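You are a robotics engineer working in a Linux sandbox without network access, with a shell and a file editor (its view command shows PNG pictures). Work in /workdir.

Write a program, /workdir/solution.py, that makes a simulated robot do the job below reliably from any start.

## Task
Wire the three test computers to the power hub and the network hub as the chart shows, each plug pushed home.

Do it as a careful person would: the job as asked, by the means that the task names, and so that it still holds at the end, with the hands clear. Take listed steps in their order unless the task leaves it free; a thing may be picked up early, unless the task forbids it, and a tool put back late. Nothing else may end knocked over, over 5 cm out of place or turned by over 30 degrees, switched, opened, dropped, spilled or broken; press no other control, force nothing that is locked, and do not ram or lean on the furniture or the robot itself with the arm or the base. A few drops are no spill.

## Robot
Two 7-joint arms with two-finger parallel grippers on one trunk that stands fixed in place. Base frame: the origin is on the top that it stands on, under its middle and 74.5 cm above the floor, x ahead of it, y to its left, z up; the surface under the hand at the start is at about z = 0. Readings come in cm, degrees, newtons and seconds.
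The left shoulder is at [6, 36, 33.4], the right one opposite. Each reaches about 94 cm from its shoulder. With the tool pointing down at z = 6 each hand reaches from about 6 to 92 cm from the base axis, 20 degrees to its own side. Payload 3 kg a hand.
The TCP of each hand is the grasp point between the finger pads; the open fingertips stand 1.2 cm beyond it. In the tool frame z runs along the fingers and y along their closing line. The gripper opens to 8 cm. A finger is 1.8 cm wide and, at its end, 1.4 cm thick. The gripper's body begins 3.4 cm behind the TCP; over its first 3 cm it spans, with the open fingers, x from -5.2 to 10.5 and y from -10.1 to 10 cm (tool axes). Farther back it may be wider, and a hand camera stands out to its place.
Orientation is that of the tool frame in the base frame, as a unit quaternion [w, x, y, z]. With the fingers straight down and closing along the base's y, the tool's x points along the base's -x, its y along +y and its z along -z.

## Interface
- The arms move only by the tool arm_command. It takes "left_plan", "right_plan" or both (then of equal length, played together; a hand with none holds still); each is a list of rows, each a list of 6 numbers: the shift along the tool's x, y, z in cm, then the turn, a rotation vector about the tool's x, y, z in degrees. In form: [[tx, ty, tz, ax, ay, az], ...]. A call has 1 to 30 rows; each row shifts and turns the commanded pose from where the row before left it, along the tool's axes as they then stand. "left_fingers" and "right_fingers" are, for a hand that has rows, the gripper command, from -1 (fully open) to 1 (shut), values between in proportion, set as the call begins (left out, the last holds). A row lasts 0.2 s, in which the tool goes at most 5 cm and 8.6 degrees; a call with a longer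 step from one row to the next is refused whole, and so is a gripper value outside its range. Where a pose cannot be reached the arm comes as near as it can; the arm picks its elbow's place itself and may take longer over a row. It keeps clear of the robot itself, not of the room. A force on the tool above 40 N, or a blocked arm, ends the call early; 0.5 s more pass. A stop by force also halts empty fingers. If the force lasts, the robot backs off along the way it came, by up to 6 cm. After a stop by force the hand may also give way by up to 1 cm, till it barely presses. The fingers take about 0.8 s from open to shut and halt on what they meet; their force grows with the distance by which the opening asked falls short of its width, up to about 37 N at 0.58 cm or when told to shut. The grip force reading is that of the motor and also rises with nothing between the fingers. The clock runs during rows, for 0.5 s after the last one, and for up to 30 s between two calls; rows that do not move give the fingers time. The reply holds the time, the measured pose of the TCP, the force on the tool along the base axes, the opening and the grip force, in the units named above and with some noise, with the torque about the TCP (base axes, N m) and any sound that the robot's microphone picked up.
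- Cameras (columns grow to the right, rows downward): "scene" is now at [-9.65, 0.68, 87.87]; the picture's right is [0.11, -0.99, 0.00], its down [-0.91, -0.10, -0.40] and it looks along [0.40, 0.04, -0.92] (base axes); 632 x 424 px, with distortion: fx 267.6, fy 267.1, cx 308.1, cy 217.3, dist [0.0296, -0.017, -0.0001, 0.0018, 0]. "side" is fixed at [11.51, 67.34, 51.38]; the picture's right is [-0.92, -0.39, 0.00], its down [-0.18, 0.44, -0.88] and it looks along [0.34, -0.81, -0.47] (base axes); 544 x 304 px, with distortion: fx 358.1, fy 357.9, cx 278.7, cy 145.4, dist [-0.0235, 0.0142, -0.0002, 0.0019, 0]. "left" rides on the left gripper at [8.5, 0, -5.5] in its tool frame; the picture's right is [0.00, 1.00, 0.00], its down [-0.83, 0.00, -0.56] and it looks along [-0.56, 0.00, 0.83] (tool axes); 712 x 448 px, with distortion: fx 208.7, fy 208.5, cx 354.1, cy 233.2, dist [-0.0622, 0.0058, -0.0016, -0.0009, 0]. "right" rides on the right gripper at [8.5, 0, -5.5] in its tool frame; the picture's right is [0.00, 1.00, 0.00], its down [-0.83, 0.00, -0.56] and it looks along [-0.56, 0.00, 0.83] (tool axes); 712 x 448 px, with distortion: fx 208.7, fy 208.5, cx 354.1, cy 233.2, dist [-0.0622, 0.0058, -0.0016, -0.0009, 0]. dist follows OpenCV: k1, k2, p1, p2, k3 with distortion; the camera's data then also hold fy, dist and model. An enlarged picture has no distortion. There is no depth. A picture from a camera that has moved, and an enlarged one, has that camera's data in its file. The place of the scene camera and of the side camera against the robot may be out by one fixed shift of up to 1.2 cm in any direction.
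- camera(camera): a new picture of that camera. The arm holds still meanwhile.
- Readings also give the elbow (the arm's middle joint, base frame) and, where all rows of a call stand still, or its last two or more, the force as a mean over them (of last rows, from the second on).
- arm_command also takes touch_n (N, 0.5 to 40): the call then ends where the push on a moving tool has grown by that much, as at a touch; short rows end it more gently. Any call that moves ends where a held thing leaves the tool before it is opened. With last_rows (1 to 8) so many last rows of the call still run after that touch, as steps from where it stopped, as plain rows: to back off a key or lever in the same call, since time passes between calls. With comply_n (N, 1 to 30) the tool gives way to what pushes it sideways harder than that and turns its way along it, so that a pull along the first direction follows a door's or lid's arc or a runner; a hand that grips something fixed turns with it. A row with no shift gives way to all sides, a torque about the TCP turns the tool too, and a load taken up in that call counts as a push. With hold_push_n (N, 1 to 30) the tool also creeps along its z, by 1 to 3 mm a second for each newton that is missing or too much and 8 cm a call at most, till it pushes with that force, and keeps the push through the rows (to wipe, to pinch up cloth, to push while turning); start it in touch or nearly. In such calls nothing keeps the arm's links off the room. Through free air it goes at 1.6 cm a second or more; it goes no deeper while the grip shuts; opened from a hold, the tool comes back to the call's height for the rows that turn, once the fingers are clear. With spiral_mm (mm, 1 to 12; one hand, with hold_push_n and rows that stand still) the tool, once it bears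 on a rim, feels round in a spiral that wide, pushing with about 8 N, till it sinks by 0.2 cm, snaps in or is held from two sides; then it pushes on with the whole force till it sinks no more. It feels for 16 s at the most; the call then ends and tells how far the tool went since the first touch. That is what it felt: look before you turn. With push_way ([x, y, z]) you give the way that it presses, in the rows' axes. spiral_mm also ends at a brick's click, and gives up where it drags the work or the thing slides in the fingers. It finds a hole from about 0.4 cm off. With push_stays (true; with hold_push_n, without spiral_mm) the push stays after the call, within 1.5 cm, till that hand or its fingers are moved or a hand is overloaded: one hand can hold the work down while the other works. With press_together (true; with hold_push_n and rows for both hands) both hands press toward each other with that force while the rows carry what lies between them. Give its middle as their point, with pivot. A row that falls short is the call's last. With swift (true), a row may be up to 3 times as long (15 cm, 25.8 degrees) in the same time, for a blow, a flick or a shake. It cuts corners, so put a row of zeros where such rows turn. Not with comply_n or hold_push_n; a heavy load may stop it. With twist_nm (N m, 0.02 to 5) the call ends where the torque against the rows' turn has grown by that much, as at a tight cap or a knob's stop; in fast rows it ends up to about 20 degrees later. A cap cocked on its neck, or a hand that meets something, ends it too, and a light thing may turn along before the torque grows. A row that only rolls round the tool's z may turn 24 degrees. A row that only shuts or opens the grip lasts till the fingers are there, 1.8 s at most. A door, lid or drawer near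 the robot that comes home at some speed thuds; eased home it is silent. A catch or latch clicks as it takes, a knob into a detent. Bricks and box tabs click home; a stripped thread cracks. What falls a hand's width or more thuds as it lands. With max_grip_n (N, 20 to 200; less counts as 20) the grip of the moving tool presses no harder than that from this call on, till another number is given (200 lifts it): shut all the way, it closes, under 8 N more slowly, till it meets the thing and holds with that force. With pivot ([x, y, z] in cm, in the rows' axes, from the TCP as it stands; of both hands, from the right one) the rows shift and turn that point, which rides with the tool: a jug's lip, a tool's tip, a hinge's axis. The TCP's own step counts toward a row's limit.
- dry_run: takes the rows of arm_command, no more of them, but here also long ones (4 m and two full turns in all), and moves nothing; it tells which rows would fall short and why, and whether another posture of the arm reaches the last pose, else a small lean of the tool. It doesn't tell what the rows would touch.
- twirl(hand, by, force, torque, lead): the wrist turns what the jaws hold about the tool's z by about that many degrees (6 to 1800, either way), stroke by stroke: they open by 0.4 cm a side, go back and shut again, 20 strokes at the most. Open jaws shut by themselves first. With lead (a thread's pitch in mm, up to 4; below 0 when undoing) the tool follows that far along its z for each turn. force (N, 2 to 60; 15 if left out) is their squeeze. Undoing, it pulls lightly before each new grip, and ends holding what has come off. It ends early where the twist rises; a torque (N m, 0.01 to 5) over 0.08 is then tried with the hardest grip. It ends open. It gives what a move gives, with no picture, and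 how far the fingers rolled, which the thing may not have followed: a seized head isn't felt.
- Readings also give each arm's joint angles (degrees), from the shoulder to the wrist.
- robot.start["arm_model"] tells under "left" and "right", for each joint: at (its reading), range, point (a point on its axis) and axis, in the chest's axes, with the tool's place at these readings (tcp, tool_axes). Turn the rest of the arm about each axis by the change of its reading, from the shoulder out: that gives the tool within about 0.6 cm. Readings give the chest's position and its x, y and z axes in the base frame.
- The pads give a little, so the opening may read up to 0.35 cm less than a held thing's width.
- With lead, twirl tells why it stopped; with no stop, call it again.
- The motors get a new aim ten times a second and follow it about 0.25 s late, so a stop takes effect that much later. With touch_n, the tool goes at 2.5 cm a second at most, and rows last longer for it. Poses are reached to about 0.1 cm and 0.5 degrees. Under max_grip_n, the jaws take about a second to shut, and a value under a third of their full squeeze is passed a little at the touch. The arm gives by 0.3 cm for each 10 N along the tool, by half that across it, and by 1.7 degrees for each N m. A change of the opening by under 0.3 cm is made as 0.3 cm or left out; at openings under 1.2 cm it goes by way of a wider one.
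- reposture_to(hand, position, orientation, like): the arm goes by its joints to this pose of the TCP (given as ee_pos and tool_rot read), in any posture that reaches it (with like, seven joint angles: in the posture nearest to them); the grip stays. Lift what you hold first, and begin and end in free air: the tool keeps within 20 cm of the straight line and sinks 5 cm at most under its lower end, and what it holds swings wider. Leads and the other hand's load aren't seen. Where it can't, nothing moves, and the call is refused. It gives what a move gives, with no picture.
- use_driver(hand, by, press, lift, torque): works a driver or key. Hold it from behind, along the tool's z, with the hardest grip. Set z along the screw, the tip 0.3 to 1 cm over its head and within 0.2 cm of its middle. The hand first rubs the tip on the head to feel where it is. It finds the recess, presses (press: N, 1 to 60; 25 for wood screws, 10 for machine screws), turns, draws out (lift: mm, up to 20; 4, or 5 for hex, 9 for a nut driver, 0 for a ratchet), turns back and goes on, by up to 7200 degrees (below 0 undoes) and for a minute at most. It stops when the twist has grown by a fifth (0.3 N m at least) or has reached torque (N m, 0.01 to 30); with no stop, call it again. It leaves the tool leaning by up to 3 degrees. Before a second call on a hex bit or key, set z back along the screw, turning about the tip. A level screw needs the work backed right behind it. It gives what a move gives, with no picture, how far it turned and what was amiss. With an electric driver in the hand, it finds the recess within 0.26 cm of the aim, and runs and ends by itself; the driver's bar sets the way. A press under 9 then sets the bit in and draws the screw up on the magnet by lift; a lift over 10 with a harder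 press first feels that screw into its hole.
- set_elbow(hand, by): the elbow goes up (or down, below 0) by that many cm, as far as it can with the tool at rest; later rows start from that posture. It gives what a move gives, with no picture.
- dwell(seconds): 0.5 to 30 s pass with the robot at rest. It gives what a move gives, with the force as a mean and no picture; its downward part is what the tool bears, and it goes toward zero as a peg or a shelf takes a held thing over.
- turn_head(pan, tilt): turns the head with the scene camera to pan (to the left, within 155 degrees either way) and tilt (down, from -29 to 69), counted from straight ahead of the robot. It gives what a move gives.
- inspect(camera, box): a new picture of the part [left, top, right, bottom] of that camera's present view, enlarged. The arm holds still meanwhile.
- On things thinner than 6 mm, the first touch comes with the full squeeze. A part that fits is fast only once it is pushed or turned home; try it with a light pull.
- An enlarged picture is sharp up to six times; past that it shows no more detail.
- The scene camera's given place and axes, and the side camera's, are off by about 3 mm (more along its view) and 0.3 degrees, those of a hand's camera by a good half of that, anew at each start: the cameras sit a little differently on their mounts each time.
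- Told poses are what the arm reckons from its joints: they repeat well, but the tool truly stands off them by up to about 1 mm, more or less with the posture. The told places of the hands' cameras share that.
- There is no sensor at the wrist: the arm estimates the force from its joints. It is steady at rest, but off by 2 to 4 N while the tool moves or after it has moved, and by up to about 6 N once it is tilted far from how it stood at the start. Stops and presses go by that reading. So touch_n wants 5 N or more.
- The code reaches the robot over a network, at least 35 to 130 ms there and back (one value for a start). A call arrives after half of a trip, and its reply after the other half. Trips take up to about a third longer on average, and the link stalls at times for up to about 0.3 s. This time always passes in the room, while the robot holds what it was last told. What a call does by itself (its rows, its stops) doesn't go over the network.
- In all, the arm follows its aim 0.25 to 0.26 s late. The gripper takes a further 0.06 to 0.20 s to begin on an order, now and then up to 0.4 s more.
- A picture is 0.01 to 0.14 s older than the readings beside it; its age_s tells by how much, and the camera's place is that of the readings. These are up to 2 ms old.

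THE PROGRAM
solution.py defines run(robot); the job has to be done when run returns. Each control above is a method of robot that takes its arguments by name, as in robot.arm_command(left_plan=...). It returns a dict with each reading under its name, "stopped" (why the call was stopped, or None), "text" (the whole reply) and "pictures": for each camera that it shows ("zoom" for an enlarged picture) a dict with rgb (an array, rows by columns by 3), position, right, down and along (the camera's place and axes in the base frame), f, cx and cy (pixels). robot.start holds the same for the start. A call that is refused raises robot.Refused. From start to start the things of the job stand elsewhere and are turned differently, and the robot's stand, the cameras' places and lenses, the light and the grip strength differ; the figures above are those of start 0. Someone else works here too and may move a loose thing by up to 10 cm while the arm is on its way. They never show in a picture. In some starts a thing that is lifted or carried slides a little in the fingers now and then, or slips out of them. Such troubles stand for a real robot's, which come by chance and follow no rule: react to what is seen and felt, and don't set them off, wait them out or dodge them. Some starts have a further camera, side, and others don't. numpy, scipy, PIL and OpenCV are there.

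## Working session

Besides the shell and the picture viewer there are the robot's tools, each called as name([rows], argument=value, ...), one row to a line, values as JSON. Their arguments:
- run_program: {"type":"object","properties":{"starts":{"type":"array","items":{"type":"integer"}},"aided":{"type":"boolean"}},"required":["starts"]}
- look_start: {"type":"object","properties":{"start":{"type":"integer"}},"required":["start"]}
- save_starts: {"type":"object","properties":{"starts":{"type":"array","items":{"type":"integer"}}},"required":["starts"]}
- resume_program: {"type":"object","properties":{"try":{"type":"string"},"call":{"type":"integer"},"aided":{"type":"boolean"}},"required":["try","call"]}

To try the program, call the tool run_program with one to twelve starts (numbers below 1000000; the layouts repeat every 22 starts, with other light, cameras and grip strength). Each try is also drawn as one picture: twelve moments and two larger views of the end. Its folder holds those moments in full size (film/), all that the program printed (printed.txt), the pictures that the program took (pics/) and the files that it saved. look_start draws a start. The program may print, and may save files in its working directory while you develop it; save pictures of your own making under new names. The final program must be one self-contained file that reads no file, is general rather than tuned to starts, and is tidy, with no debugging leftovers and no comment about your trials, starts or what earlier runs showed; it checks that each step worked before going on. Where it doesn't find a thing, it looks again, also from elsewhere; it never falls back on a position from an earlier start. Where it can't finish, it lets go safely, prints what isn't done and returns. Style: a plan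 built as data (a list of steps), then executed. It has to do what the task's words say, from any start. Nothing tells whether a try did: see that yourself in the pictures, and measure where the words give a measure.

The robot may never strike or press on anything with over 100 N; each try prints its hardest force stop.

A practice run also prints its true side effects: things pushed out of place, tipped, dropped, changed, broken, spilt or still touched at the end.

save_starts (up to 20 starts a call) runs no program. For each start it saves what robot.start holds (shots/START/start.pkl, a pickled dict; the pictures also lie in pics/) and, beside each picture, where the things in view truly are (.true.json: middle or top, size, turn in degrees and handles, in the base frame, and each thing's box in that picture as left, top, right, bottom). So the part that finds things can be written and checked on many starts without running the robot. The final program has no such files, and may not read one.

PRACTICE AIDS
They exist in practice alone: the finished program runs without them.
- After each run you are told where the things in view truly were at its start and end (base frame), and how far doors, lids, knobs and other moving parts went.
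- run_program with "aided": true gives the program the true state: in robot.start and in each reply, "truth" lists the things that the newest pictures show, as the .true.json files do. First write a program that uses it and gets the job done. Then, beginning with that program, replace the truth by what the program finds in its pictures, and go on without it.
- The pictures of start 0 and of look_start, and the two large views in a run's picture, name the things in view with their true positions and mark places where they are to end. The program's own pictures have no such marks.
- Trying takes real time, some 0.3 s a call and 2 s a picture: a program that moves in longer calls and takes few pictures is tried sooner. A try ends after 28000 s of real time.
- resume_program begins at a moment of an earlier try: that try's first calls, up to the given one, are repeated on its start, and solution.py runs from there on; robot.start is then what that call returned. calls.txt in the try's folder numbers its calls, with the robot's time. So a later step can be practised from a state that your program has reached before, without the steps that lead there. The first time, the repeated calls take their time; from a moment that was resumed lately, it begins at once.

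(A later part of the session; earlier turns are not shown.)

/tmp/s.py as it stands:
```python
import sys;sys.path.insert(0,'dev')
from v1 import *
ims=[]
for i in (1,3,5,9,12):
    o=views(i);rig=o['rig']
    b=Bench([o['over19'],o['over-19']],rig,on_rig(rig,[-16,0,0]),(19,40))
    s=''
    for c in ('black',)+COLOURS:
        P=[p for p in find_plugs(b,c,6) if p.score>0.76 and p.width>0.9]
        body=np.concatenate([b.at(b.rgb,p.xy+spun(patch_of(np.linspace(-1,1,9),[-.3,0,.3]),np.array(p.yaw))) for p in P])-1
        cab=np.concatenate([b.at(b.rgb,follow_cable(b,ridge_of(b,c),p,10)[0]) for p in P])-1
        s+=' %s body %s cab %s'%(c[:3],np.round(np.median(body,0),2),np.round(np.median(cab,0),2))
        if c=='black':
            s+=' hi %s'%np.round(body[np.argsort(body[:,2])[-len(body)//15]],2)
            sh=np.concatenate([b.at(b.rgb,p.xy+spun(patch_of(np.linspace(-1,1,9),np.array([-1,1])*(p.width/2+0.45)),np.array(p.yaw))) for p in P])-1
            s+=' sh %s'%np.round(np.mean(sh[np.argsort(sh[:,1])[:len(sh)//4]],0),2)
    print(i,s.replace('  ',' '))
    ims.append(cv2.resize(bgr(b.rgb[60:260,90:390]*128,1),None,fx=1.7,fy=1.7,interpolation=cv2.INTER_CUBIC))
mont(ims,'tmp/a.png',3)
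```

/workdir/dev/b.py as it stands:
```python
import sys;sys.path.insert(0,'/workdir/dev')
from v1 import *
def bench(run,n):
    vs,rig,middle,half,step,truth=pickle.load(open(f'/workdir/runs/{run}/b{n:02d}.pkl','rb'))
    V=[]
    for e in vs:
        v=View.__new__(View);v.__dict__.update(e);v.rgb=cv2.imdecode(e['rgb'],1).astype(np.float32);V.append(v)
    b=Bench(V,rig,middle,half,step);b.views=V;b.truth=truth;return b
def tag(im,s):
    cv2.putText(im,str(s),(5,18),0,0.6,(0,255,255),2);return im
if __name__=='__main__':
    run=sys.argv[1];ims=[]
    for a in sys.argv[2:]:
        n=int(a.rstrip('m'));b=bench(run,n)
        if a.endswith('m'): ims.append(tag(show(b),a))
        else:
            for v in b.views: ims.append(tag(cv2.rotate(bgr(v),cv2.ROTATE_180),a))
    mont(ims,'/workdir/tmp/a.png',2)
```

run_program(starts=[216,122,103,115,111,108,109,99])

```text
start 216: the program ran to its end; ended at 764 s after 431 calls; force stops 0; side effects: none; picture: runs/042_start216/film.png
truly, at the start (base frame, cm): power lead middle [21.7, 6.6, 0.3]; flat power plug middle [31.7, 8.3, 0.5], turned -93.0 degrees; round power plug middle [31.4, 3.7, 0.6], turned -93.0 degrees; power lead middle [17.9, -2.8, 0.3]; flat power plug middle [28.0, -3.2, 0.5], turned -106.0 degrees; round power plug middle [26.8, -7.7, 0.6], turned -106.0 degrees; power lead middle [26.4, -14.1, 0.3]; flat power plug middle [34.5, -7.5, 0.5], turned -61.0 degrees; round power plug middle [35.9, -12.0, 0.6], turned -60.0 degrees; red patch lead middle [14.6, -21.9, 0.4]; red patch plug middle [24.9, -22.0, 0.7], turned -104.0 degrees; red patch plug middle [23.9, -26.6, 0.6], turned -103.0 degrees; yellow patch lead middle [30.3, -50.1, 0.3]; yellow patch plug middle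 [37.0, -42.3, 0.6], turned -54.0 degrees; yellow patch plug middle [39.7, -46.0, 0.6], turned -54.0 degrees; blue patch lead middle [25.3, -21.2, 0.4]
truly, at the end (base frame, cm): power lead middle [29.7, -1.4, 2.9]; flat power plug middle [39.1, 4.6, 4.3], turned -89.0 degrees; round power plug middle [39.2, -7.2, 4.2], turned -90.0 degrees; power lead middle [30.2, -7.1, 2.9]; flat power plug middle [39.1, 1.2, 4.3], turned -89.0 degrees; round power plug middle [39.2, -15.2, 4.2], turned -90.0 degrees; power lead middle [31.2, -12.7, 2.6]; flat power plug middle [39.2, -2.2, 4.2], turned -90.0 degrees; round power plug middle [39.2, -23.2, 4.2], turned -90.0 degrees; red patch lead middle [31.0, -21.3, 2.7]; red patch plug middle [39.4, -10.8, 4.2], turned -90.0 degrees; red patch plug middle [39.3, -31.8, 4.1], turned -91.0 degrees; yellow patch lead middle [30.2, -27.0, 3.0]; yellow patch plug middle [39.4, -18.8, 4.2], turned -90.0 degrees; yellow patch plug middle [39.3, -35.2, 4.2], turned -90.0 degrees; blue patch lead middle [29.9, -32.3, 2.1]
All six leads are in as the chart shows.

start 122: the program ran to its end; ended at 747 s after 439 calls; force stops 0; side effects: none; picture: runs/042_start122/film.png
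truly, at the start (base frame, cm): power lead middle [29.2, -11.4, 0.4]; flat power plug middle [36.6, -5.1, 0.5], turned -67.0 degrees; round power plug middle [39.5, -9.3, 0.6], turned -68.0 degrees; power lead middle [25.0, -14.4, 0.3]; flat power plug middle [34.7, -16.9, 0.5], turned -118.0 degrees; round power plug middle [32.7, -21.0, 0.6], turned -117.0 degrees; power lead middle [30.6, -26.2, 0.3]; flat power plug middle [40.5, -24.6, 0.5], turned -94.0 degrees; round power plug middle [40.2, -29.2, 0.6], turned -94.0 degrees; red patch lead middle [30.8, -47.3, 0.3]; red patch plug middle [41.1, -46.0, 0.6], turned -96.0 degrees; red patch plug middle [40.6, -50.5, 0.6], turned -96.0 degrees; yellow patch lead middle [17.1, -49.5, 0.3]; yellow patch plug middle [26.9, -46.4, 0.6], turned -86.0 degrees; yellow patch plug middle [27.3, -51.0, 0.6], turned -86.0 degrees; blue patch lead middle [23.3, -34.0, 0.3]
truly, at the end (base frame, cm): power lead middle [35.1, -17.3, 2.5]; flat power plug middle [44.2, -10.4, 4.2], turned -90.0 degrees; round power plug middle [44.2, -22.2, 4.2], turned -90.0 degrees; power lead middle [36.1, -22.8, 2.3]; flat power plug middle [44.2, -13.8, 4.2], turned -90.0 degrees; round power plug middle [44.2, -30.2, 4.2], turned -90.0 degrees; power lead middle [36.3, -27.8, 2.1]; flat power plug middle [44.1, -17.2, 4.1], turned -89.0 degrees; round power plug middle [44.2, -38.2, 4.2], turned -90.0 degrees; red patch lead middle [36.7, -37.3, 2.7]; red patch plug middle [44.4, -25.8, 4.2], turned -90.0 degrees; red patch plug middle [44.3, -46.8, 4.2], turned -90.0 degrees; yellow patch lead middle [35.5, -42.6, 2.6]; yellow patch plug middle [44.4, -33.8, 4.2], turned -90.0 degrees; yellow patch plug middle [44.4, -50.2, 4.2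], turned -90.0 degrees; blue patch lead middle [35.7, -45.3, 2.5]
All six leads are in as the chart shows.

start 103: the program ran to its end; ended at 913 s after 491 calls; force stops 1, the hardest at 40 N; side effects: none; picture: runs/042_start103/film.png
truly, at the start (base frame, cm): power lead middle [31.1, 15.7, 0.3]; flat power plug middle [37.7, 23.4, 0.5], turned -54.0 degrees; round power plug middle [40.4, 19.7, 0.6], turned -54.0 degrees; power lead middle [14.5, 2.5, 0.4]; flat power plug middle [24.7, 2.6, 0.5], turned -102.0 degrees; round power plug middle [23.5, -1.9, 0.6], turned -103.0 degrees; power lead middle [23.3, -1.8, 0.3]; flat power plug middle [33.1, 0.8, 0.5], turned -88.0 degrees; round power plug middle [33.2, -3.8, 0.6], turned -88.0 degrees; red patch lead middle [20.8, -18.0, 0.3]; red patch plug middle [31.1, -17.4, 0.6], turned -100.0 degrees; red patch plug middle [30.3, -21.9, 0.6], turned -100.0 degrees; yellow patch lead middle [27.9, -39.3, 0.3]; yellow patch plug middle [36.6, -33.7, 0.6], turned -70.0 degrees; yellow patch plug middle [38.1, -38.1, 0.6], turned -70.0 degrees; blue patch lead middle [22.1, -9.7, 0.3]
truly, at the end (base frame, cm): power lead middle [29.9, 8.7, 2.0]; flat power plug middle [39.1, 14.6, 4.2], turned -90.0 degrees; round power plug middle [39.1, 2.8, 4.1], turned -90.0 degrees; power lead middle [31.3, -1.7, 2.9]; flat power plug middle [39.1, 7.8, 4.2], turned -90.0 degrees; round power plug middle [39.2, -13.2, 4.2], turned -91.0 degrees; power lead middle [30.6, 2.2, 2.3]; flat power plug middle [39.1, 11.2, 4.2], turned -90.0 degrees; round power plug middle [39.1, -5.2, 4.1], turned -90.0 degrees; red patch lead middle [31.0, -11.2, 2.8]; red patch plug middle [39.4,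 -0.8, 4.2], turned -90.0 degrees; red patch plug middle [39.4, -21.8, 4.2], turned -90.0 degrees; yellow patch lead middle [32.3, -15.8, 3.9]; yellow patch plug middle [39.4, -8.8, 4.2], turned -90.0 degrees; yellow patch plug middle [39.4, -25.2, 4.2], turned -90.0 degrees; blue patch lead middle [29.8, -22.7, 2.4]
All six leads are in as the chart shows.

start 115: the program ran to its end; ended at 946 s after 518 calls; force stops 0; side effects: none; picture: runs/042_start115/film.png
truly, at the start (base frame, cm): power lead middle [13.8, 12.0, 0.3]; flat power plug middle [22.6, 16.9, 0.5], turned -74.0 degrees; round power plug middle [23.9, 12.5, 0.6], turned -74.0 degrees; power lead middle [25.5, 14.4, 0.5]; flat power plug middle [35.5, 14.1, 0.5], turned -107.0 degrees; round power plug middle [34.2, 9.7, 0.6], turned -107.0 degrees; power lead middle [23.0, 3.5, 0.3]; flat power plug middle [32.9, 1.7, 0.5], turned -113.0 degrees; round power plug middle [31.1, -2.6, 0.6], turned -113.0 degrees; red patch lead middle [15.3, -9.7, 0.3]; red patch plug middle [25.2, -6.9, 0.6], turned -88.0 degrees; red patch plug middle [25.4, -11.5, 0.6], turned -88.0 degrees; yellow patch lead middle [28.4, -27.4, 1.7]; yellow patch plug middle [37.3, -31.1, 0.7], turned -134.0 degrees; yellow patch plug middle [35.8, -34.4, 0.8], turned -44.0 degrees; blue patch lead middle [25.2, -22.0, 0.4]
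truly, at the end (base frame, cm): power lead middle [29.9, 8.7, 2.3]; flat power plug middle [39.1, 14.6, 4.2], turned -90.0 degrees; round power plug middle [39.2, 2.8, 4.2], turned -90.0 degrees; power lead middle [30.4, 2.7, 2.3]; flat power plug middle [39.1, 11.2, 4.2], turned -89.0 degrees; round power plug middle [39.2, -5.2, 4.2], turned -90.0 degrees; power lead middle [31.2, -2.8, 2.5]; flat power plug middle [39.1, 7.8, 4.2], turned -90.0 degrees; round power plug middle [39.2, -13.2, 4.2], turned -90.0 degrees; red patch lead middle [31.0, -11.3, 2.8]; red patch plug middle [39.4, -0.8, 4.2], turned -90.0 degrees; red patch plug middle [39.4, -21.8, 4.2], turned -90.0 degrees; yellow patch lead middle [30.2, -16.8, 2.7]; yellow patch plug middle [39.3, -8.8, 4.2], turned -90.0 degrees; yellow patch plug middle [39.4, -25.2, 4.2], turned -90.0 degrees; blue patch lead middle [29.8, -22.6, 2.3]
All six leads are in as the chart shows.

start 111: the program ran to its end; ended at 1797 s after 955 calls; force stops 0; side effects: none; picture: runs/042_start111/film.png
truly, at the start (base frame, cm): power lead middle [23.4, 7.6, 0.4]; flat power plug middle [32.0, 14.2, 0.5], turned -65.0 degrees; round power plug middle [32.3, 9.6, 0.6], turned -58.0 degrees; power lead middle [31.2, 8.5, 0.8]; flat power plug middle [40.9, 8.4, 0.5], turned -99.0 degrees; round power plug middle [40.1, 3.8, 0.6], turned -99.0 degrees; power lead middle [26.5, -0.2, 0.5]; flat power plug middle [36.3, -2.9, 0.5], turned -116.0 degrees; round power plug middle [34.0, -6.8, 0.6], turned -120.0 degrees; red patch lead middle [30.7, -29.6, 0.3]; red patch plug middle [40.2, -25.7, 0.6], turned -80.0 degrees; red patch plug middle [41.0, -30.2, 0.6], turned -81.0 degrees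; yellow patch lead middle [23.5, -38.0, 0.3]; yellow patch plug middle [33.4, -35.3, 0.6], turned -88.0 degrees; yellow patch plug middle [33.6, -39.9, 0.6], turned -88.0 degrees; blue patch lead middle [29.1, -11.3, 0.3]
truly, at the end (base frame, cm): power lead middle [35.8, 2.1, 2.1]; flat power plug middle [44.1, 9.6, 4.2], turned -90.0 degrees; round power plug middle [44.1, -2.2, 4.1], turned -90.0 degrees; power lead middle [36.5, -0.6, 2.7]; flat power plug middle [44.1, 6.2, 4.2], turned -90.0 degrees; round power plug middle [44.2, -10.2, 4.2], turned -90.0 degrees; power lead middle [39.1, -7.6, 2.6]; flat power plug middle [42.9, 2.0, 0.8], turned -49.0 degrees; round power plug middle [44.2, -18.2, 4.2], turned -90.0 degrees; red patch lead middle [36.2, -16.2, 2.4]; red patch plug middle [44.4, -5.8, 4.2], turned -90.0 degrees; red patch plug middle [44.4, -26.8, 4.2], turned -90.0 degrees; yellow patch lead middle [35.4, -22.5, 2.4]; yellow patch plug middle [44.3, -13.8, 4.2], turned -90.0 degrees; yellow patch plug middle [44.4, -30.2, 4.2], turned -90.0 degrees; blue patch lead middle [35.3, -25.8, 2.7]
Not done: POWER 3 to blue 5 V.

start 108: the program ran to its end; ended at 1079 s after 611 calls; force stops 0; side effects: none; picture: runs/042_start108/film.png
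truly, at the start (base frame, cm): power lead middle [23.0, 11.1, 0.3]; flat power plug middle [29.5, 18.8, 0.5], turned -54.0 degrees; round power plug middle [32.3, 15.1, 0.6], turned -54.0 degrees; power lead middle [21.3, 3.7, 0.3]; flat power plug middle [30.1, 8.7, 0.5], turned -73.0 degrees; round power plug middle [31.4, 4.3, 0.6], turned -73.0 degrees; power lead middle [19.3, -4.7, 0.3]; flat power plug middle [28.9, -1.5, 0.5], turned -85.0 degrees; round power plug middle [29.4, -6.1, 0.6], turned -85.0 degrees; red patch lead middle [21.9, -17.6, 0.4]; red patch plug middle [31.2, -19.8, 0.6], turned -122.0 degrees; red patch plug middle [31.1, -23.4, 0.6], turned -111.0 degrees; yellow patch lead middle [24.4, -36.8, 0.3]; yellow patch plug middle [34.2, -33.7, 0.6], turned -85.0 degrees; yellow patch plug middle [34.6, -38.2, 0.6], turned -85.0 degrees; blue patch lead middle [23.7, -12.5, 0.4]
truly, at the end (base frame, cm): power lead middle [30.2, 9.4, 2.2]; flat power plug middle [39.1, 14.6, 4.2], turned -90.0 degrees; round power plug middle [39.1, 2.8, 4.2], turned -91.0 degrees; power lead middle [31.0, 6.9, 1.9]; flat power plug middle [39.1, 11.2, 4.2], turned -90.0 degrees; round power plug middle [36.6, -3.5, 0.6], turned -138.0 degrees; power lead middle [31.4, -2.3, 2.1]; flat power plug middle [39.1, 7.8, 4.2], turned -91.0 degrees; round power plug middle [39.2, -13.2, 4.2], turned -90.0 degrees; red patch lead middle [31.0, -11.4, 3.1]; red patch plug middle [39.3, -0.8, 4.2], turned -90.0 degrees; red patch plug middle [39.4, -21.8, 4.2], turned -90.0 degrees; yellow patch lead middle [30.2, -16.9, 2.8]; yellow patch plug middle [39.4, -8.8, 4.2], turned -90.0 degrees; yellow patch plug middle [39.4, -25.2, 4.2], turned -90.0 degrees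; blue patch lead middle [29.9, -22.4, 2.2]
Not done: POWER 2 to yellow 5 V.

start 109: the program ran to its end; ended at 890 s after 487 calls; force stops 0; side effects: none; picture: runs/042_start109/film.png
truly, at the start (base frame, cm): power lead middle [22.9, 19.8, 0.3]; flat power plug middle [32.8, 18.2, 0.5], turned -113.0 degrees; round power plug middle [31.1, 13.9, 0.6], turned -113.0 degrees; power lead middle [21.5, 9.9, 0.3]; flat power plug middle [31.5, 8.5, 0.5], turned -111.0 degrees; round power plug middle [29.9, 4.2, 0.6], turned -111.0 degrees; power lead middle [18.6, -1.6, 0.3]; flat power plug middle [28.6, -0.5, 0.5], turned -97.0 degrees; round power plug middle [28.1, -5.1, 0.6], turned -97.0 degrees; red patch lead middle [24.7, -20.7, 0.4]; red patch plug middle [34.4, -20.7, 0.6], turned -105.0 degrees; red patch plug middle [34.9, -23.0, 0.6], turned -91.0 degrees; yellow patch lead middle [24.0, -37.2, 0.3]; yellow patch plug middle [33.6, -33.6, 0.6], turned -82.0 degrees; yellow patch plug middle [34.3, -38.2, 0.6], turned -82.0 degrees; blue patch lead middle [25.4, -15.5, 0.4]
truly, at the end (base frame, cm): power lead middle [29.8, 8.6, 2.6]; flat power plug middle [39.1, 14.6, 4.3], turned -89.0 degrees; round power plug middle [39.2, 2.8, 4.2], turned -90.0 degrees; power lead middle [30.4, 3.0, 2.3]; flat power plug middle [39.1, 11.2, 4.2], turned -90.0 degrees; round power plug middle [39.2, -5.2, 4.2], turned -90.0 degrees; power lead middle [31.4, -3.1, 2.2]; flat power plug middle [39.1, 7.8, 4.2], turned -90.0 degrees; round power plug middle [39.2, -13.2, 4.2], turned -90.0 degrees; red patch lead middle [31.1, -11.1, 2.5]; red patch plug middle [39.4, -0.8, 4.2], turned -90.0 degrees; red patch plug middle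 [39.3, -21.8, 4.2], turned -90.0 degrees; yellow patch lead middle [32.4, -15.8, 3.6]; yellow patch plug middle [39.4, -8.8, 4.2], turned -90.0 degrees; yellow patch plug middle [39.4, -25.2, 4.2], turned -90.0 degrees; blue patch lead middle [29.9, -22.4, 2.3]
All six leads are in as the chart shows.

start 99: the program ran to its end; ended at 786 s after 441 calls; force stops 0; side effects: none; picture: runs/042_start99/film.png
truly, at the start (base frame, cm): power lead middle [25.8, 13.3, 0.3]; flat power plug middle [33.0, 20.4, 0.5], turned -58.0 degrees; round power plug middle [35.4, 16.6, 0.6], turned -58.0 degrees; power lead middle [17.2, 6.7, 0.3]; flat power plug middle [27.3, 6.7, 0.5], turned -103.0 degrees; round power plug middle [26.3, 2.2, 0.6], turned -103.0 degrees; power lead middle [22.7, -0.6, 0.3]; flat power plug middle [32.8, -0.6, 0.5], turned -103.0 degrees; round power plug middle [31.8, -5.0, 0.6], turned -103.0 degrees; red patch lead middle [20.5, -14.5, 0.6]; red patch plug middle [29.5, -19.9, 0.6], turned -131.0 degrees; red patch plug middle [26.3, -23.0, 0.6], turned -136.0 degrees; yellow patch lead middle [25.0, -38.0, 0.3]; yellow patch plug middle [32.7, -31.2, 0.6], turned -62.0 degrees; yellow patch plug middle [34.9, -35.2, 0.6], turned -62.0 degrees; blue patch lead middle [19.3, -12.2, 0.3]
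truly, at the end (base frame, cm): power lead middle [29.8, 8.3, 2.3]; flat power plug middle [39.1, 14.6, 4.2], turned -90.0 degrees; round power plug middle [39.1, 2.8, 4.2], turned -89.0 degrees; power lead middle [30.4, 3.0, 2.3]; flat power plug middle [39.1, 11.2, 4.2], turned -90.0 degrees; round power plug middle [39.2, -5.2, 4.2], turned -90.0 degrees; power lead middle [35.7, -5.1, 4.1]; flat power plug middle [39.1, 7.7, 4.2], turned -87.0 degrees; round power plug middle [39.1, -13.2, 4.2], turned -89.0 degrees; red patch lead middle [31.0, -11.2, 3.0]; red patch plug middle [39.3, -0.8, 4.2], turned -90.0 degrees; red patch plug middle [39.4, -21.8, 4.2], turned -90.0 degrees; yellow patch lead middle [32.6, -15.9, 3.0]; yellow patch plug middle [39.4, -8.8, 4.2], turned -90.0 degrees; yellow patch plug middle [39.4, -25.2, 4.2], turned -90.0 degrees; blue patch lead middle [29.9, -22.8, 2.2]
All six leads are in as the chart shows.
```

```bash
cd /workdir; cp -r dev/parts tmp/parts_v25; python dev/s.py 042_start111 042_start108 | grep -v regrip | sed -E 's/ s[01]\.[0-9]+ w[-0-9.]+//; s/ r-?0 / /' | cut -c1-190; python dev/q.py 042_start111 0 24
```

```text
== 042_start111 Not done: POWER 3 to blue 5 V.
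  jump#35 False 1.92 [61. 25. 23. 93. -16. 73. -34.] [56. 22. 24. 102. -11. 58. -37.] P([19.2 -26.8 28.] y-122 p-10 r0)
  #102 spirals 1 | <blue patch [34.3 -17.3] y-20> G([34. -17.1 1.5] y-20 p12 o2.3 b0.0 direct c0.2) NETWORK 3 left
  #220 pick_up -> False () 18.50 2.3 | <black round [39.4 -0.] y5> G([38.4 -0.2 1.5] y21 p12 o2.3 b0.7 direct c2.2) in[0.2 -0.6] yellow 5 V left
  #232 pick_up -> False () 18.26 1.96 | <black round [39.2 -0.5] y-14> G([38. -0.2 1.5] y-14 p20 o2.0 b0.7 direct c3.4) yellow 5 V left
  #272 push_in yellow 5 V -> False | <black round [39.4 -0.6] y-13> G([38.9 -0.6 1.5] y3 p20 o2.3 b0.0 direct c1.4) yellow 5 V left
  #279 put_down P([37.2 -9.8 1.5] y-40 p12 r0) 7.40 -> 1.98 | <black round [39.4 -0.6] y-13> G([38.9 -0.6 1.5] y3 p20 o2.3 b0.0 direct c1.4) yellow 5 V left
  #338 push_in yellow 5 V -> False | <black round [37.8 -10.4] y-40> G([37.5 -10.1 1.5] y-40 p20 o1.9 b0.0 direct c0.0) yellow 5 V left
  #345 put_down P([36.2 -10.8 1.5] y-40 p13 r0) 7.40 -> 1.94 | <black round [37.8 -10.4] y-40> G([37.5 -10.1 1.5] y-40 p20 o1.9 b0.0 direct c0.0) yellow 5 V left
  #349 choose_end -> None
  #356 pick_up -> False () 6.85 | <black round [37.1 -10.8] y-50> G([36.8 -10.5 1.5] y-42 p20 o2.2 b0.0 direct c0.1) yellow 5 V left
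  #394 push_in yellow 5 V -> False 4.06 | <black round [37.2 -10.8] y-50> G([36.8 -10.5 1.5] y-42 p20 o2.2 b0.0 direct c0.1) yellow 5 V left
  #400 put_down P([36. -10.6 1.6] y-40 p25 r0) 7.40 -> 3.06 | <black round [37.2 -10.8] y-50> G([36.8 -10.5 1.5] y-42 p20 o2.2 b0.0 direct c0.1) yellow 5 V left
  #428 push_in yellow 5 V -> False | <black round [37.4 -11.] y-50> G([37.1 -10.8 1.5] y-42 p12 o2.2 b0.0 direct c0.2) yellow 5 V left
  #435 put_down P([36.1 -10.7 1.6] y-40 p22 r0) 7.40 -> | <black round [37.4 -11.] y-50> G([37.1 -10.8 1.5] y-42 p12 o2.2 b0.0 direct c0.2) yellow 5 V left
  #497 pick_up -> False () 18.59 2.38 | <black round [35.1 -1.3] y72> G([35. -1.5 1.4] y64 p4 o2.3 b0.0 direct c0.7) in[0. -0.] red 5 V right
  #512 pick_up -> False () 18.32 2.39 | <black round [35.8 -1.4] y63> G([35.5 -1.7 1.7] y63 p12 r-5 o2.1 b0.0 direct c3.8) in[-0.4 0.5] red 5 V right
  heard#545 snap, pop [43.86 -2.18 4.46]
  heard#546 pop [42.05 -2.12 4.41]
  #570 push_in red 5 V -> False 4.96 | <black flat [37.1 -2.1] y58> G([36.9 -2.1 1.6] y42 p4 r-5 o2.9 b0.0 direct c1.0) red 5 V right
  heard#577 thud [39.09 -2.09 20.17]
  #577 put_down P([36.9 -2.1 1.6] y42 p4 r-5) 7.40 -> 4.96 | <black flat [37.1 -2.1] y58> G([36.9 -2.1 1.6] y42 p4 r-5 o2.9 b0.0 direct c1.0) red 5 V right
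  seat 86 POWER 3 False
  #594 press_home NETWORK 3 -> None
  #602 press_home blue NET -> None
  #610 press_home blue 5 V -> None
  #618 press_home yellow 5 V -> None
  #625 press_home POWER 3 -> None
  #633 press_home POWER 2 -> None
  #641 press_home POWER 1 -> None
  #641 connect POWER 1-red 5 V -> False t=1255 cpu=88
  #666 pick_up -> False (1.37 1.37 1.07 1.07 0.07 1.57 1.57) 18.15 2.67 | <black round [40.7 -4.] y-6> G([40.2 -4.1 1.8] y-6 p20 r5 o2.0 b0.0 direct c1.6) in[1.6 0.7] red 5 V right
  #694 spirals 1 | <black round [40.5 -4.3] y-8> G([39.9 -4.3 1.8] y-8 p20 r5 o2.0 b0.0 direct c4.1) in[1.6 0.7] red 5 V right
  #698 choose_end -> None
  #701 choose_end -> None
  #704 choose_end -> None
  #707 choose_end -> None
  #710 choose_end -> None
  #710 connect POWER 3-blue 5 V -> False t=1364 cpu=111
  #797 spirals 1 | <red patch [37.7 -28.8] y-64> G([37.4 -28.7 1.8] y-64 p4 r10 o2.3 b0.0 direct c1.0) NETWORK 1 left
  #821 spirals 1 | <yellow patch [33.3 -35.4] y2> G([33.1 -35.4 1.4] y2 p4 o2.3 b0.0 direct c0.0) yellow NET left
  #867 put_down P([30.2 -27.1 1.5] y-20 p12 r0) 4.00 -> | <yellow patch [25.3 -35.9] y-108> G([26.9 -30.5 1.5] y-81 p12 o2.8 b5.3 c6.2) NETWORK 2 left
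  #894 spirals 1 | <yellow patch [33.6 -31.2] y-47> G([33.3 -30.8 1.5] y-47 p20 o2.3 b0.0 direct c1.6) in[-0.7 -0.6] NETWORK 2 left
  #898 choose_end -> None
  #901 choose_end -> None
  #905 choose_end -> None
  #909 choose_end -> None
  #913 choose_end -> None
  #913 connect POWER 3-blue 5 V -> False t=1733 cpu=157
  #927 choose_end -> None
  #930 choose_end -> None
  #934 choose_end -> None
  #938 choose_end -> None
  #942 choose_end -> None
  #942 connect POWER 3-blue 5 V -> False t=1777 cpu=179
   {'in': 12, 'sweep': 8, 'roll': 11, 'spiral': 17} False t=1777 cpu=179
== 042_start108 Not done: POWER 2 to yellow 5 V.
  #169 spirals 1 | <black flat [30. 18.6] y56> G([29.8 18.4 1.6] y56 p4 r-5 o2.5 b0.0 direct c0.5) POWER 1 right
  #284 spirals 2 | <blue patch [30.7 -24.4] y16> G([30.5 -24.5 1.4] y16 p4 o2.4 b0.0 direct c0.0) NETWORK 3 left
  squared (1.63) 0.00
  heard#325 pop [34.83 7.86 7.55]
  seat 55 yellow 5 V False
  #352 press_home yellow 5 V -> None
  #352 connect POWER 3-blue 5 V -> False t=621 cpu=55
  #366 choose_end -> None
  #369 choose_end -> None
  #372 choose_end -> None
  #375 choose_end -> None
  #378 choose_end -> None
  #378 connect POWER 2-yellow 5 V -> False t=657 cpu=76
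  seat 73 POWER 2 False
  #393 press_home POWER 2 -> None
  #437 put_down P([27.2 -31. 1.4] y0 p-4 r0) 4.00 -> | <yellow patch [31.5 -33.2] y11> G([28.2 -33.8 1.4] y11 p-4 o2.0 b3.3 c4.6) yellow NET left
  #558 pick_up -> False (0.07) 18.54 | <black round [34.4 -5.2] y-74> G([32.2 4.7 1.5] y-4 p12 o2.7 b10.3 c27.1) in[-0.2 -2.1] yellow 5 V left
  #562 choose_end -> None
  #565 choose_end -> None
  #568 choose_end -> None
  #571 choose_end -> None
  #574 choose_end -> None
  #574 connect POWER 2-yellow 5 V -> False t=1022 cpu=132
  #587 choose_end -> None
  #590 choose_end -> None
  #593 choose_end -> None
  #596 choose_end -> None
  #599 choose_end -> None
  #599 connect POWER 2-yellow 5 V -> False t=1061 cpu=152
   {'in': 12, 'sweep': 5, 'roll': 5, 'spiral': 3} False t=1061 cpu=152
53
```

View /workdir/tmp/a.png

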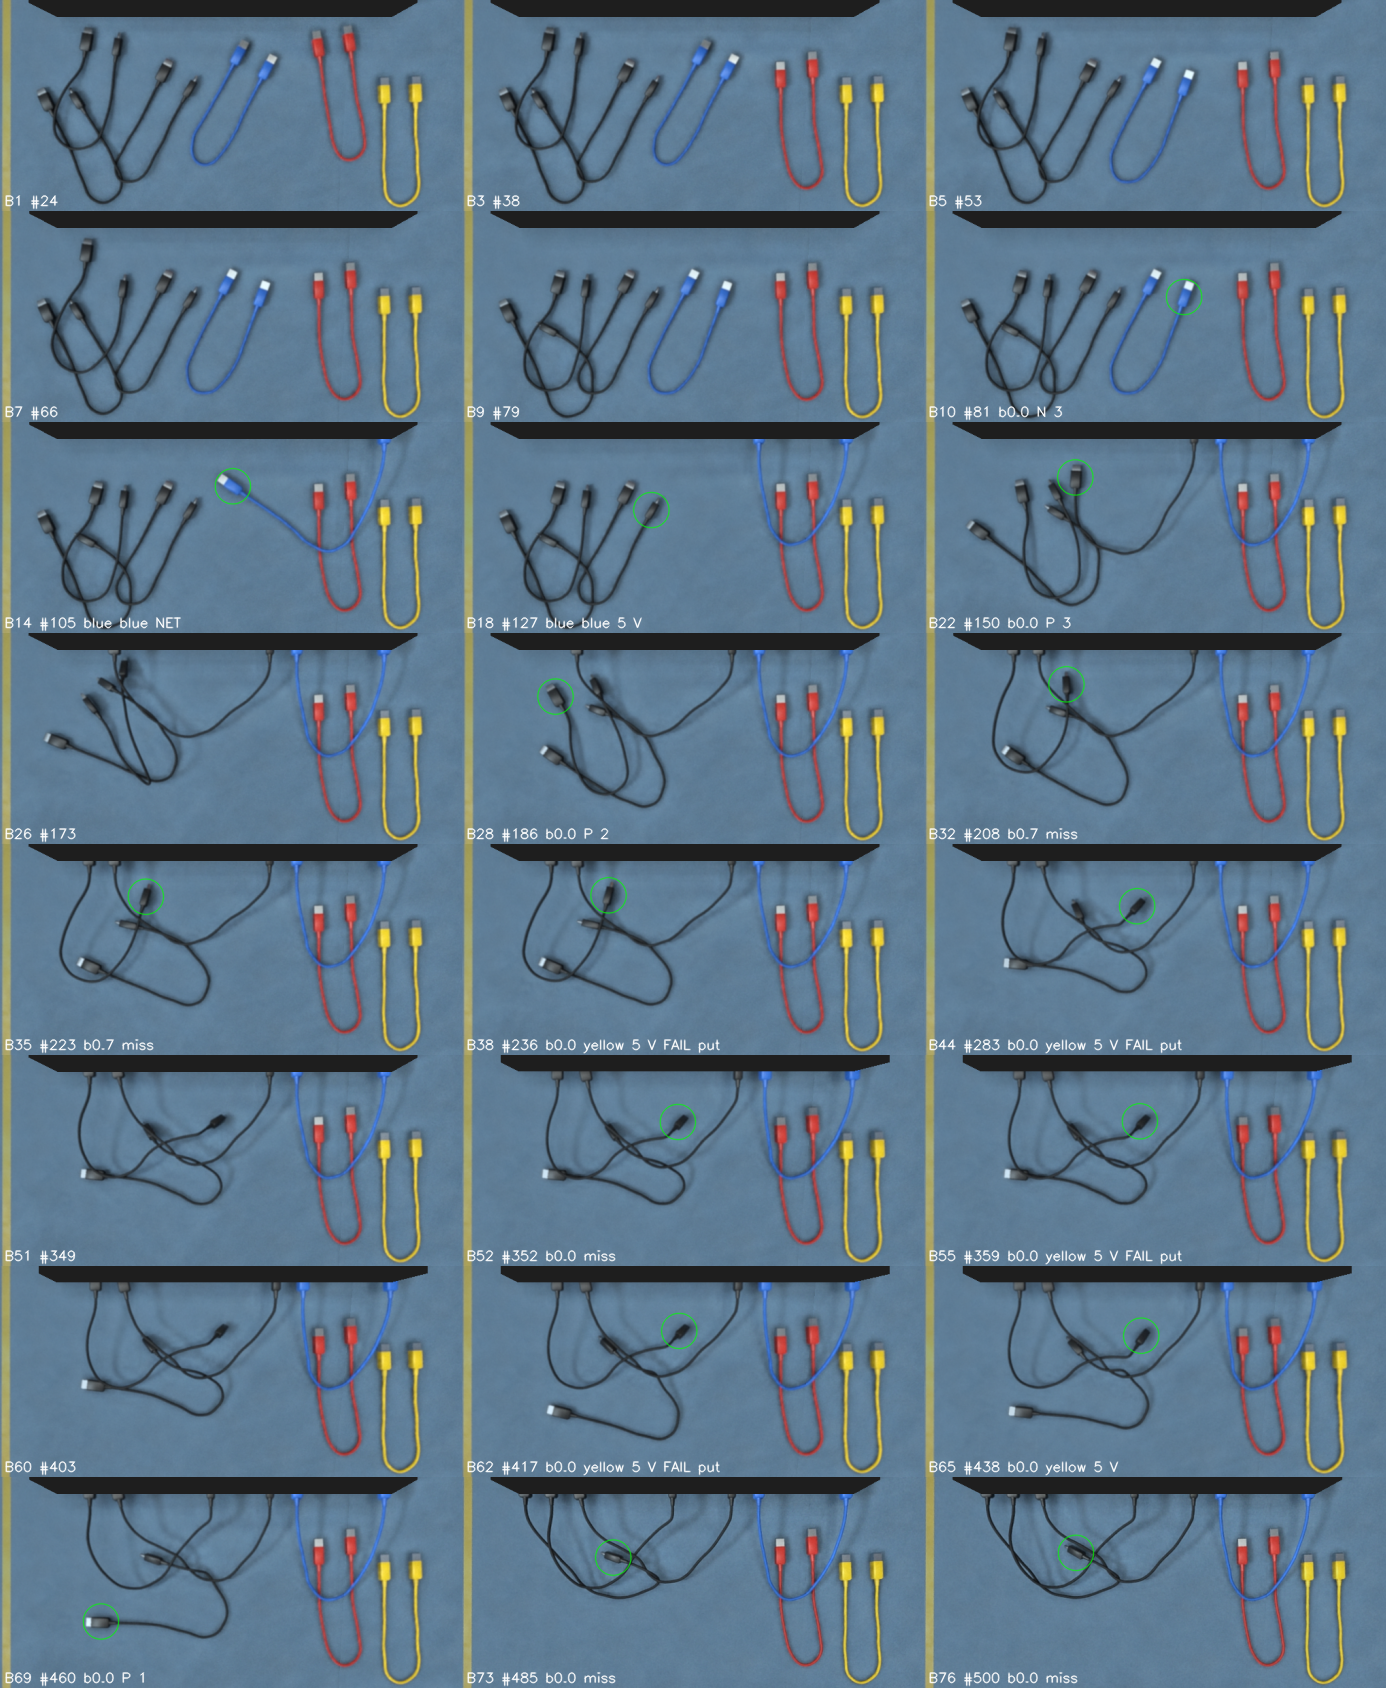

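```bash
cd /workdir; python dev/q.py 042_start111 24 6; cp tmp/a.png tmp/a1.png; python dev/q.py 042_start108 6 21; python - <<'E'
import cv2,numpy as np
a=cv2.imread('/workdir/tmp/a1.png');b=cv2.imread('/workdir/tmp/a.png');cv2.imwrite('/workdir/tmp/a.png',np.vstack([a,b]))
E
grep -h -A3 "#69[6-9] loose_leads\|#70[0-9] loose_leads" runs/042_start111/log.txt | cut -c1-200 | head -14; grep -h -A3 "#36[4-9] loose_leads\|#37[0-9] loose_leads" runs/042_start108/log.txt | cut -c1-200 | head -14
```

```text
53
41
  #698 loose_leads B107 black -> ((<black flat [42.8  1.9] y-138 s0.63 w1.61> <black round [ 45.  -18.7] y-0 s1.00 w0.00 @blue 5 V>))
  #698 loose_ends -> (E(<black flat [42.8  1.9] y-138 s0.63 w1.61> POWER 3 t0.0 False))
  #698 choose_grasp B107 R -> None
  #698 choose_grasp B107 L -> None
--
  #701 loose_leads B108 black -> ((<black flat [42.7  1.9] y-139 s0.70 w1.64> <black round [ 44.6 -19.6] y-0 s1.00 w0.00 @blue 5 V>))
  #701 loose_ends -> (E(<black flat [42.7  1.9] y-139 s0.70 w1.64> POWER 3 t0.0 False))
  #701 choose_grasp B108 R -> None
  #701 choose_grasp B108 L -> None
--
  #704 loose_leads B109 black -> ((<black flat [42.9  2.2] y-146 s0.63 w1.46> <black round [ 44.6 -17.9] y-0 s1.00 w0.00 @blue 5 V>))
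  #704 loose_ends -> (E(<black flat [42.9  2.2] y-146 s0.63 w1.46> POWER 3 t0.0 False))
  #704 choose_grasp B109 R -> None
  #704 choose_grasp B109 L -> None
  #364 loose_leads B67 red -> ()
  #364 loose_leads B67 yellow -> ((<yellow patch [ 31.4 -36.5] y18 s0.92 w1.55> <yellow patch [ 31.3 -33.5] y9 s0.92 w1.53>))
  #364 loose_leads B67 blue -> ()
  #364 loose_leads B67 black -> ((<black round [34.7 -4.6] y-98 s0.94 w1.06> <black flat [40.1 12.9] y0 s1.00 w0.00 @POWER 2>) (<black round [30.2 -6.1] y-46 s0.64 w-0.05> <black flat [40.1  9.2] y0 s
  #364 plan_wiring -> ((POWER 2-yellow 5 V None) (POWER 3-blue 5 V None) (yellow NET-NETWORK 2 [ 31.37 -35.  ]))
  #366 loose_leads B68 black -> ((<black round [34.7 -4.6] y-98 s0.93 w1.06> <black flat [40.1 12.9] y0 s1.00 w0.00 @POWER 2>) (<black round [30.2 -6.1] y-46 s0.63 w-0.05> <black flat [40.1  9.2] y0 s
  #366 loose_ends -> (E(<black round [34.7 -4.6] y-98 s0.93 w1.06> yellow 5 V t0.0 False))
  #366 choose_grasp B68 L -> None
  #366 choose_grasp B68 R -> None
--
  #369 loose_leads B69 black -> ((<black round [34.7 -4.7] y-96 s0.87 w1.05> <black flat [39.7 12. ] y0 s1.00 w0.00 @POWER 2>) (<black round [30.2 -6.1] y-47 s0.68 w-0.08> <black flat [39.7  8.3] y0 s
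  #369 loose_ends -> (E(<black round [34.7 -4.7] y-96 s0.87 w1.05> yellow 5 V t0.0 False))
  #369 choose_grasp B69 L -> None
  #369 choose_grasp B69 R -> None
```

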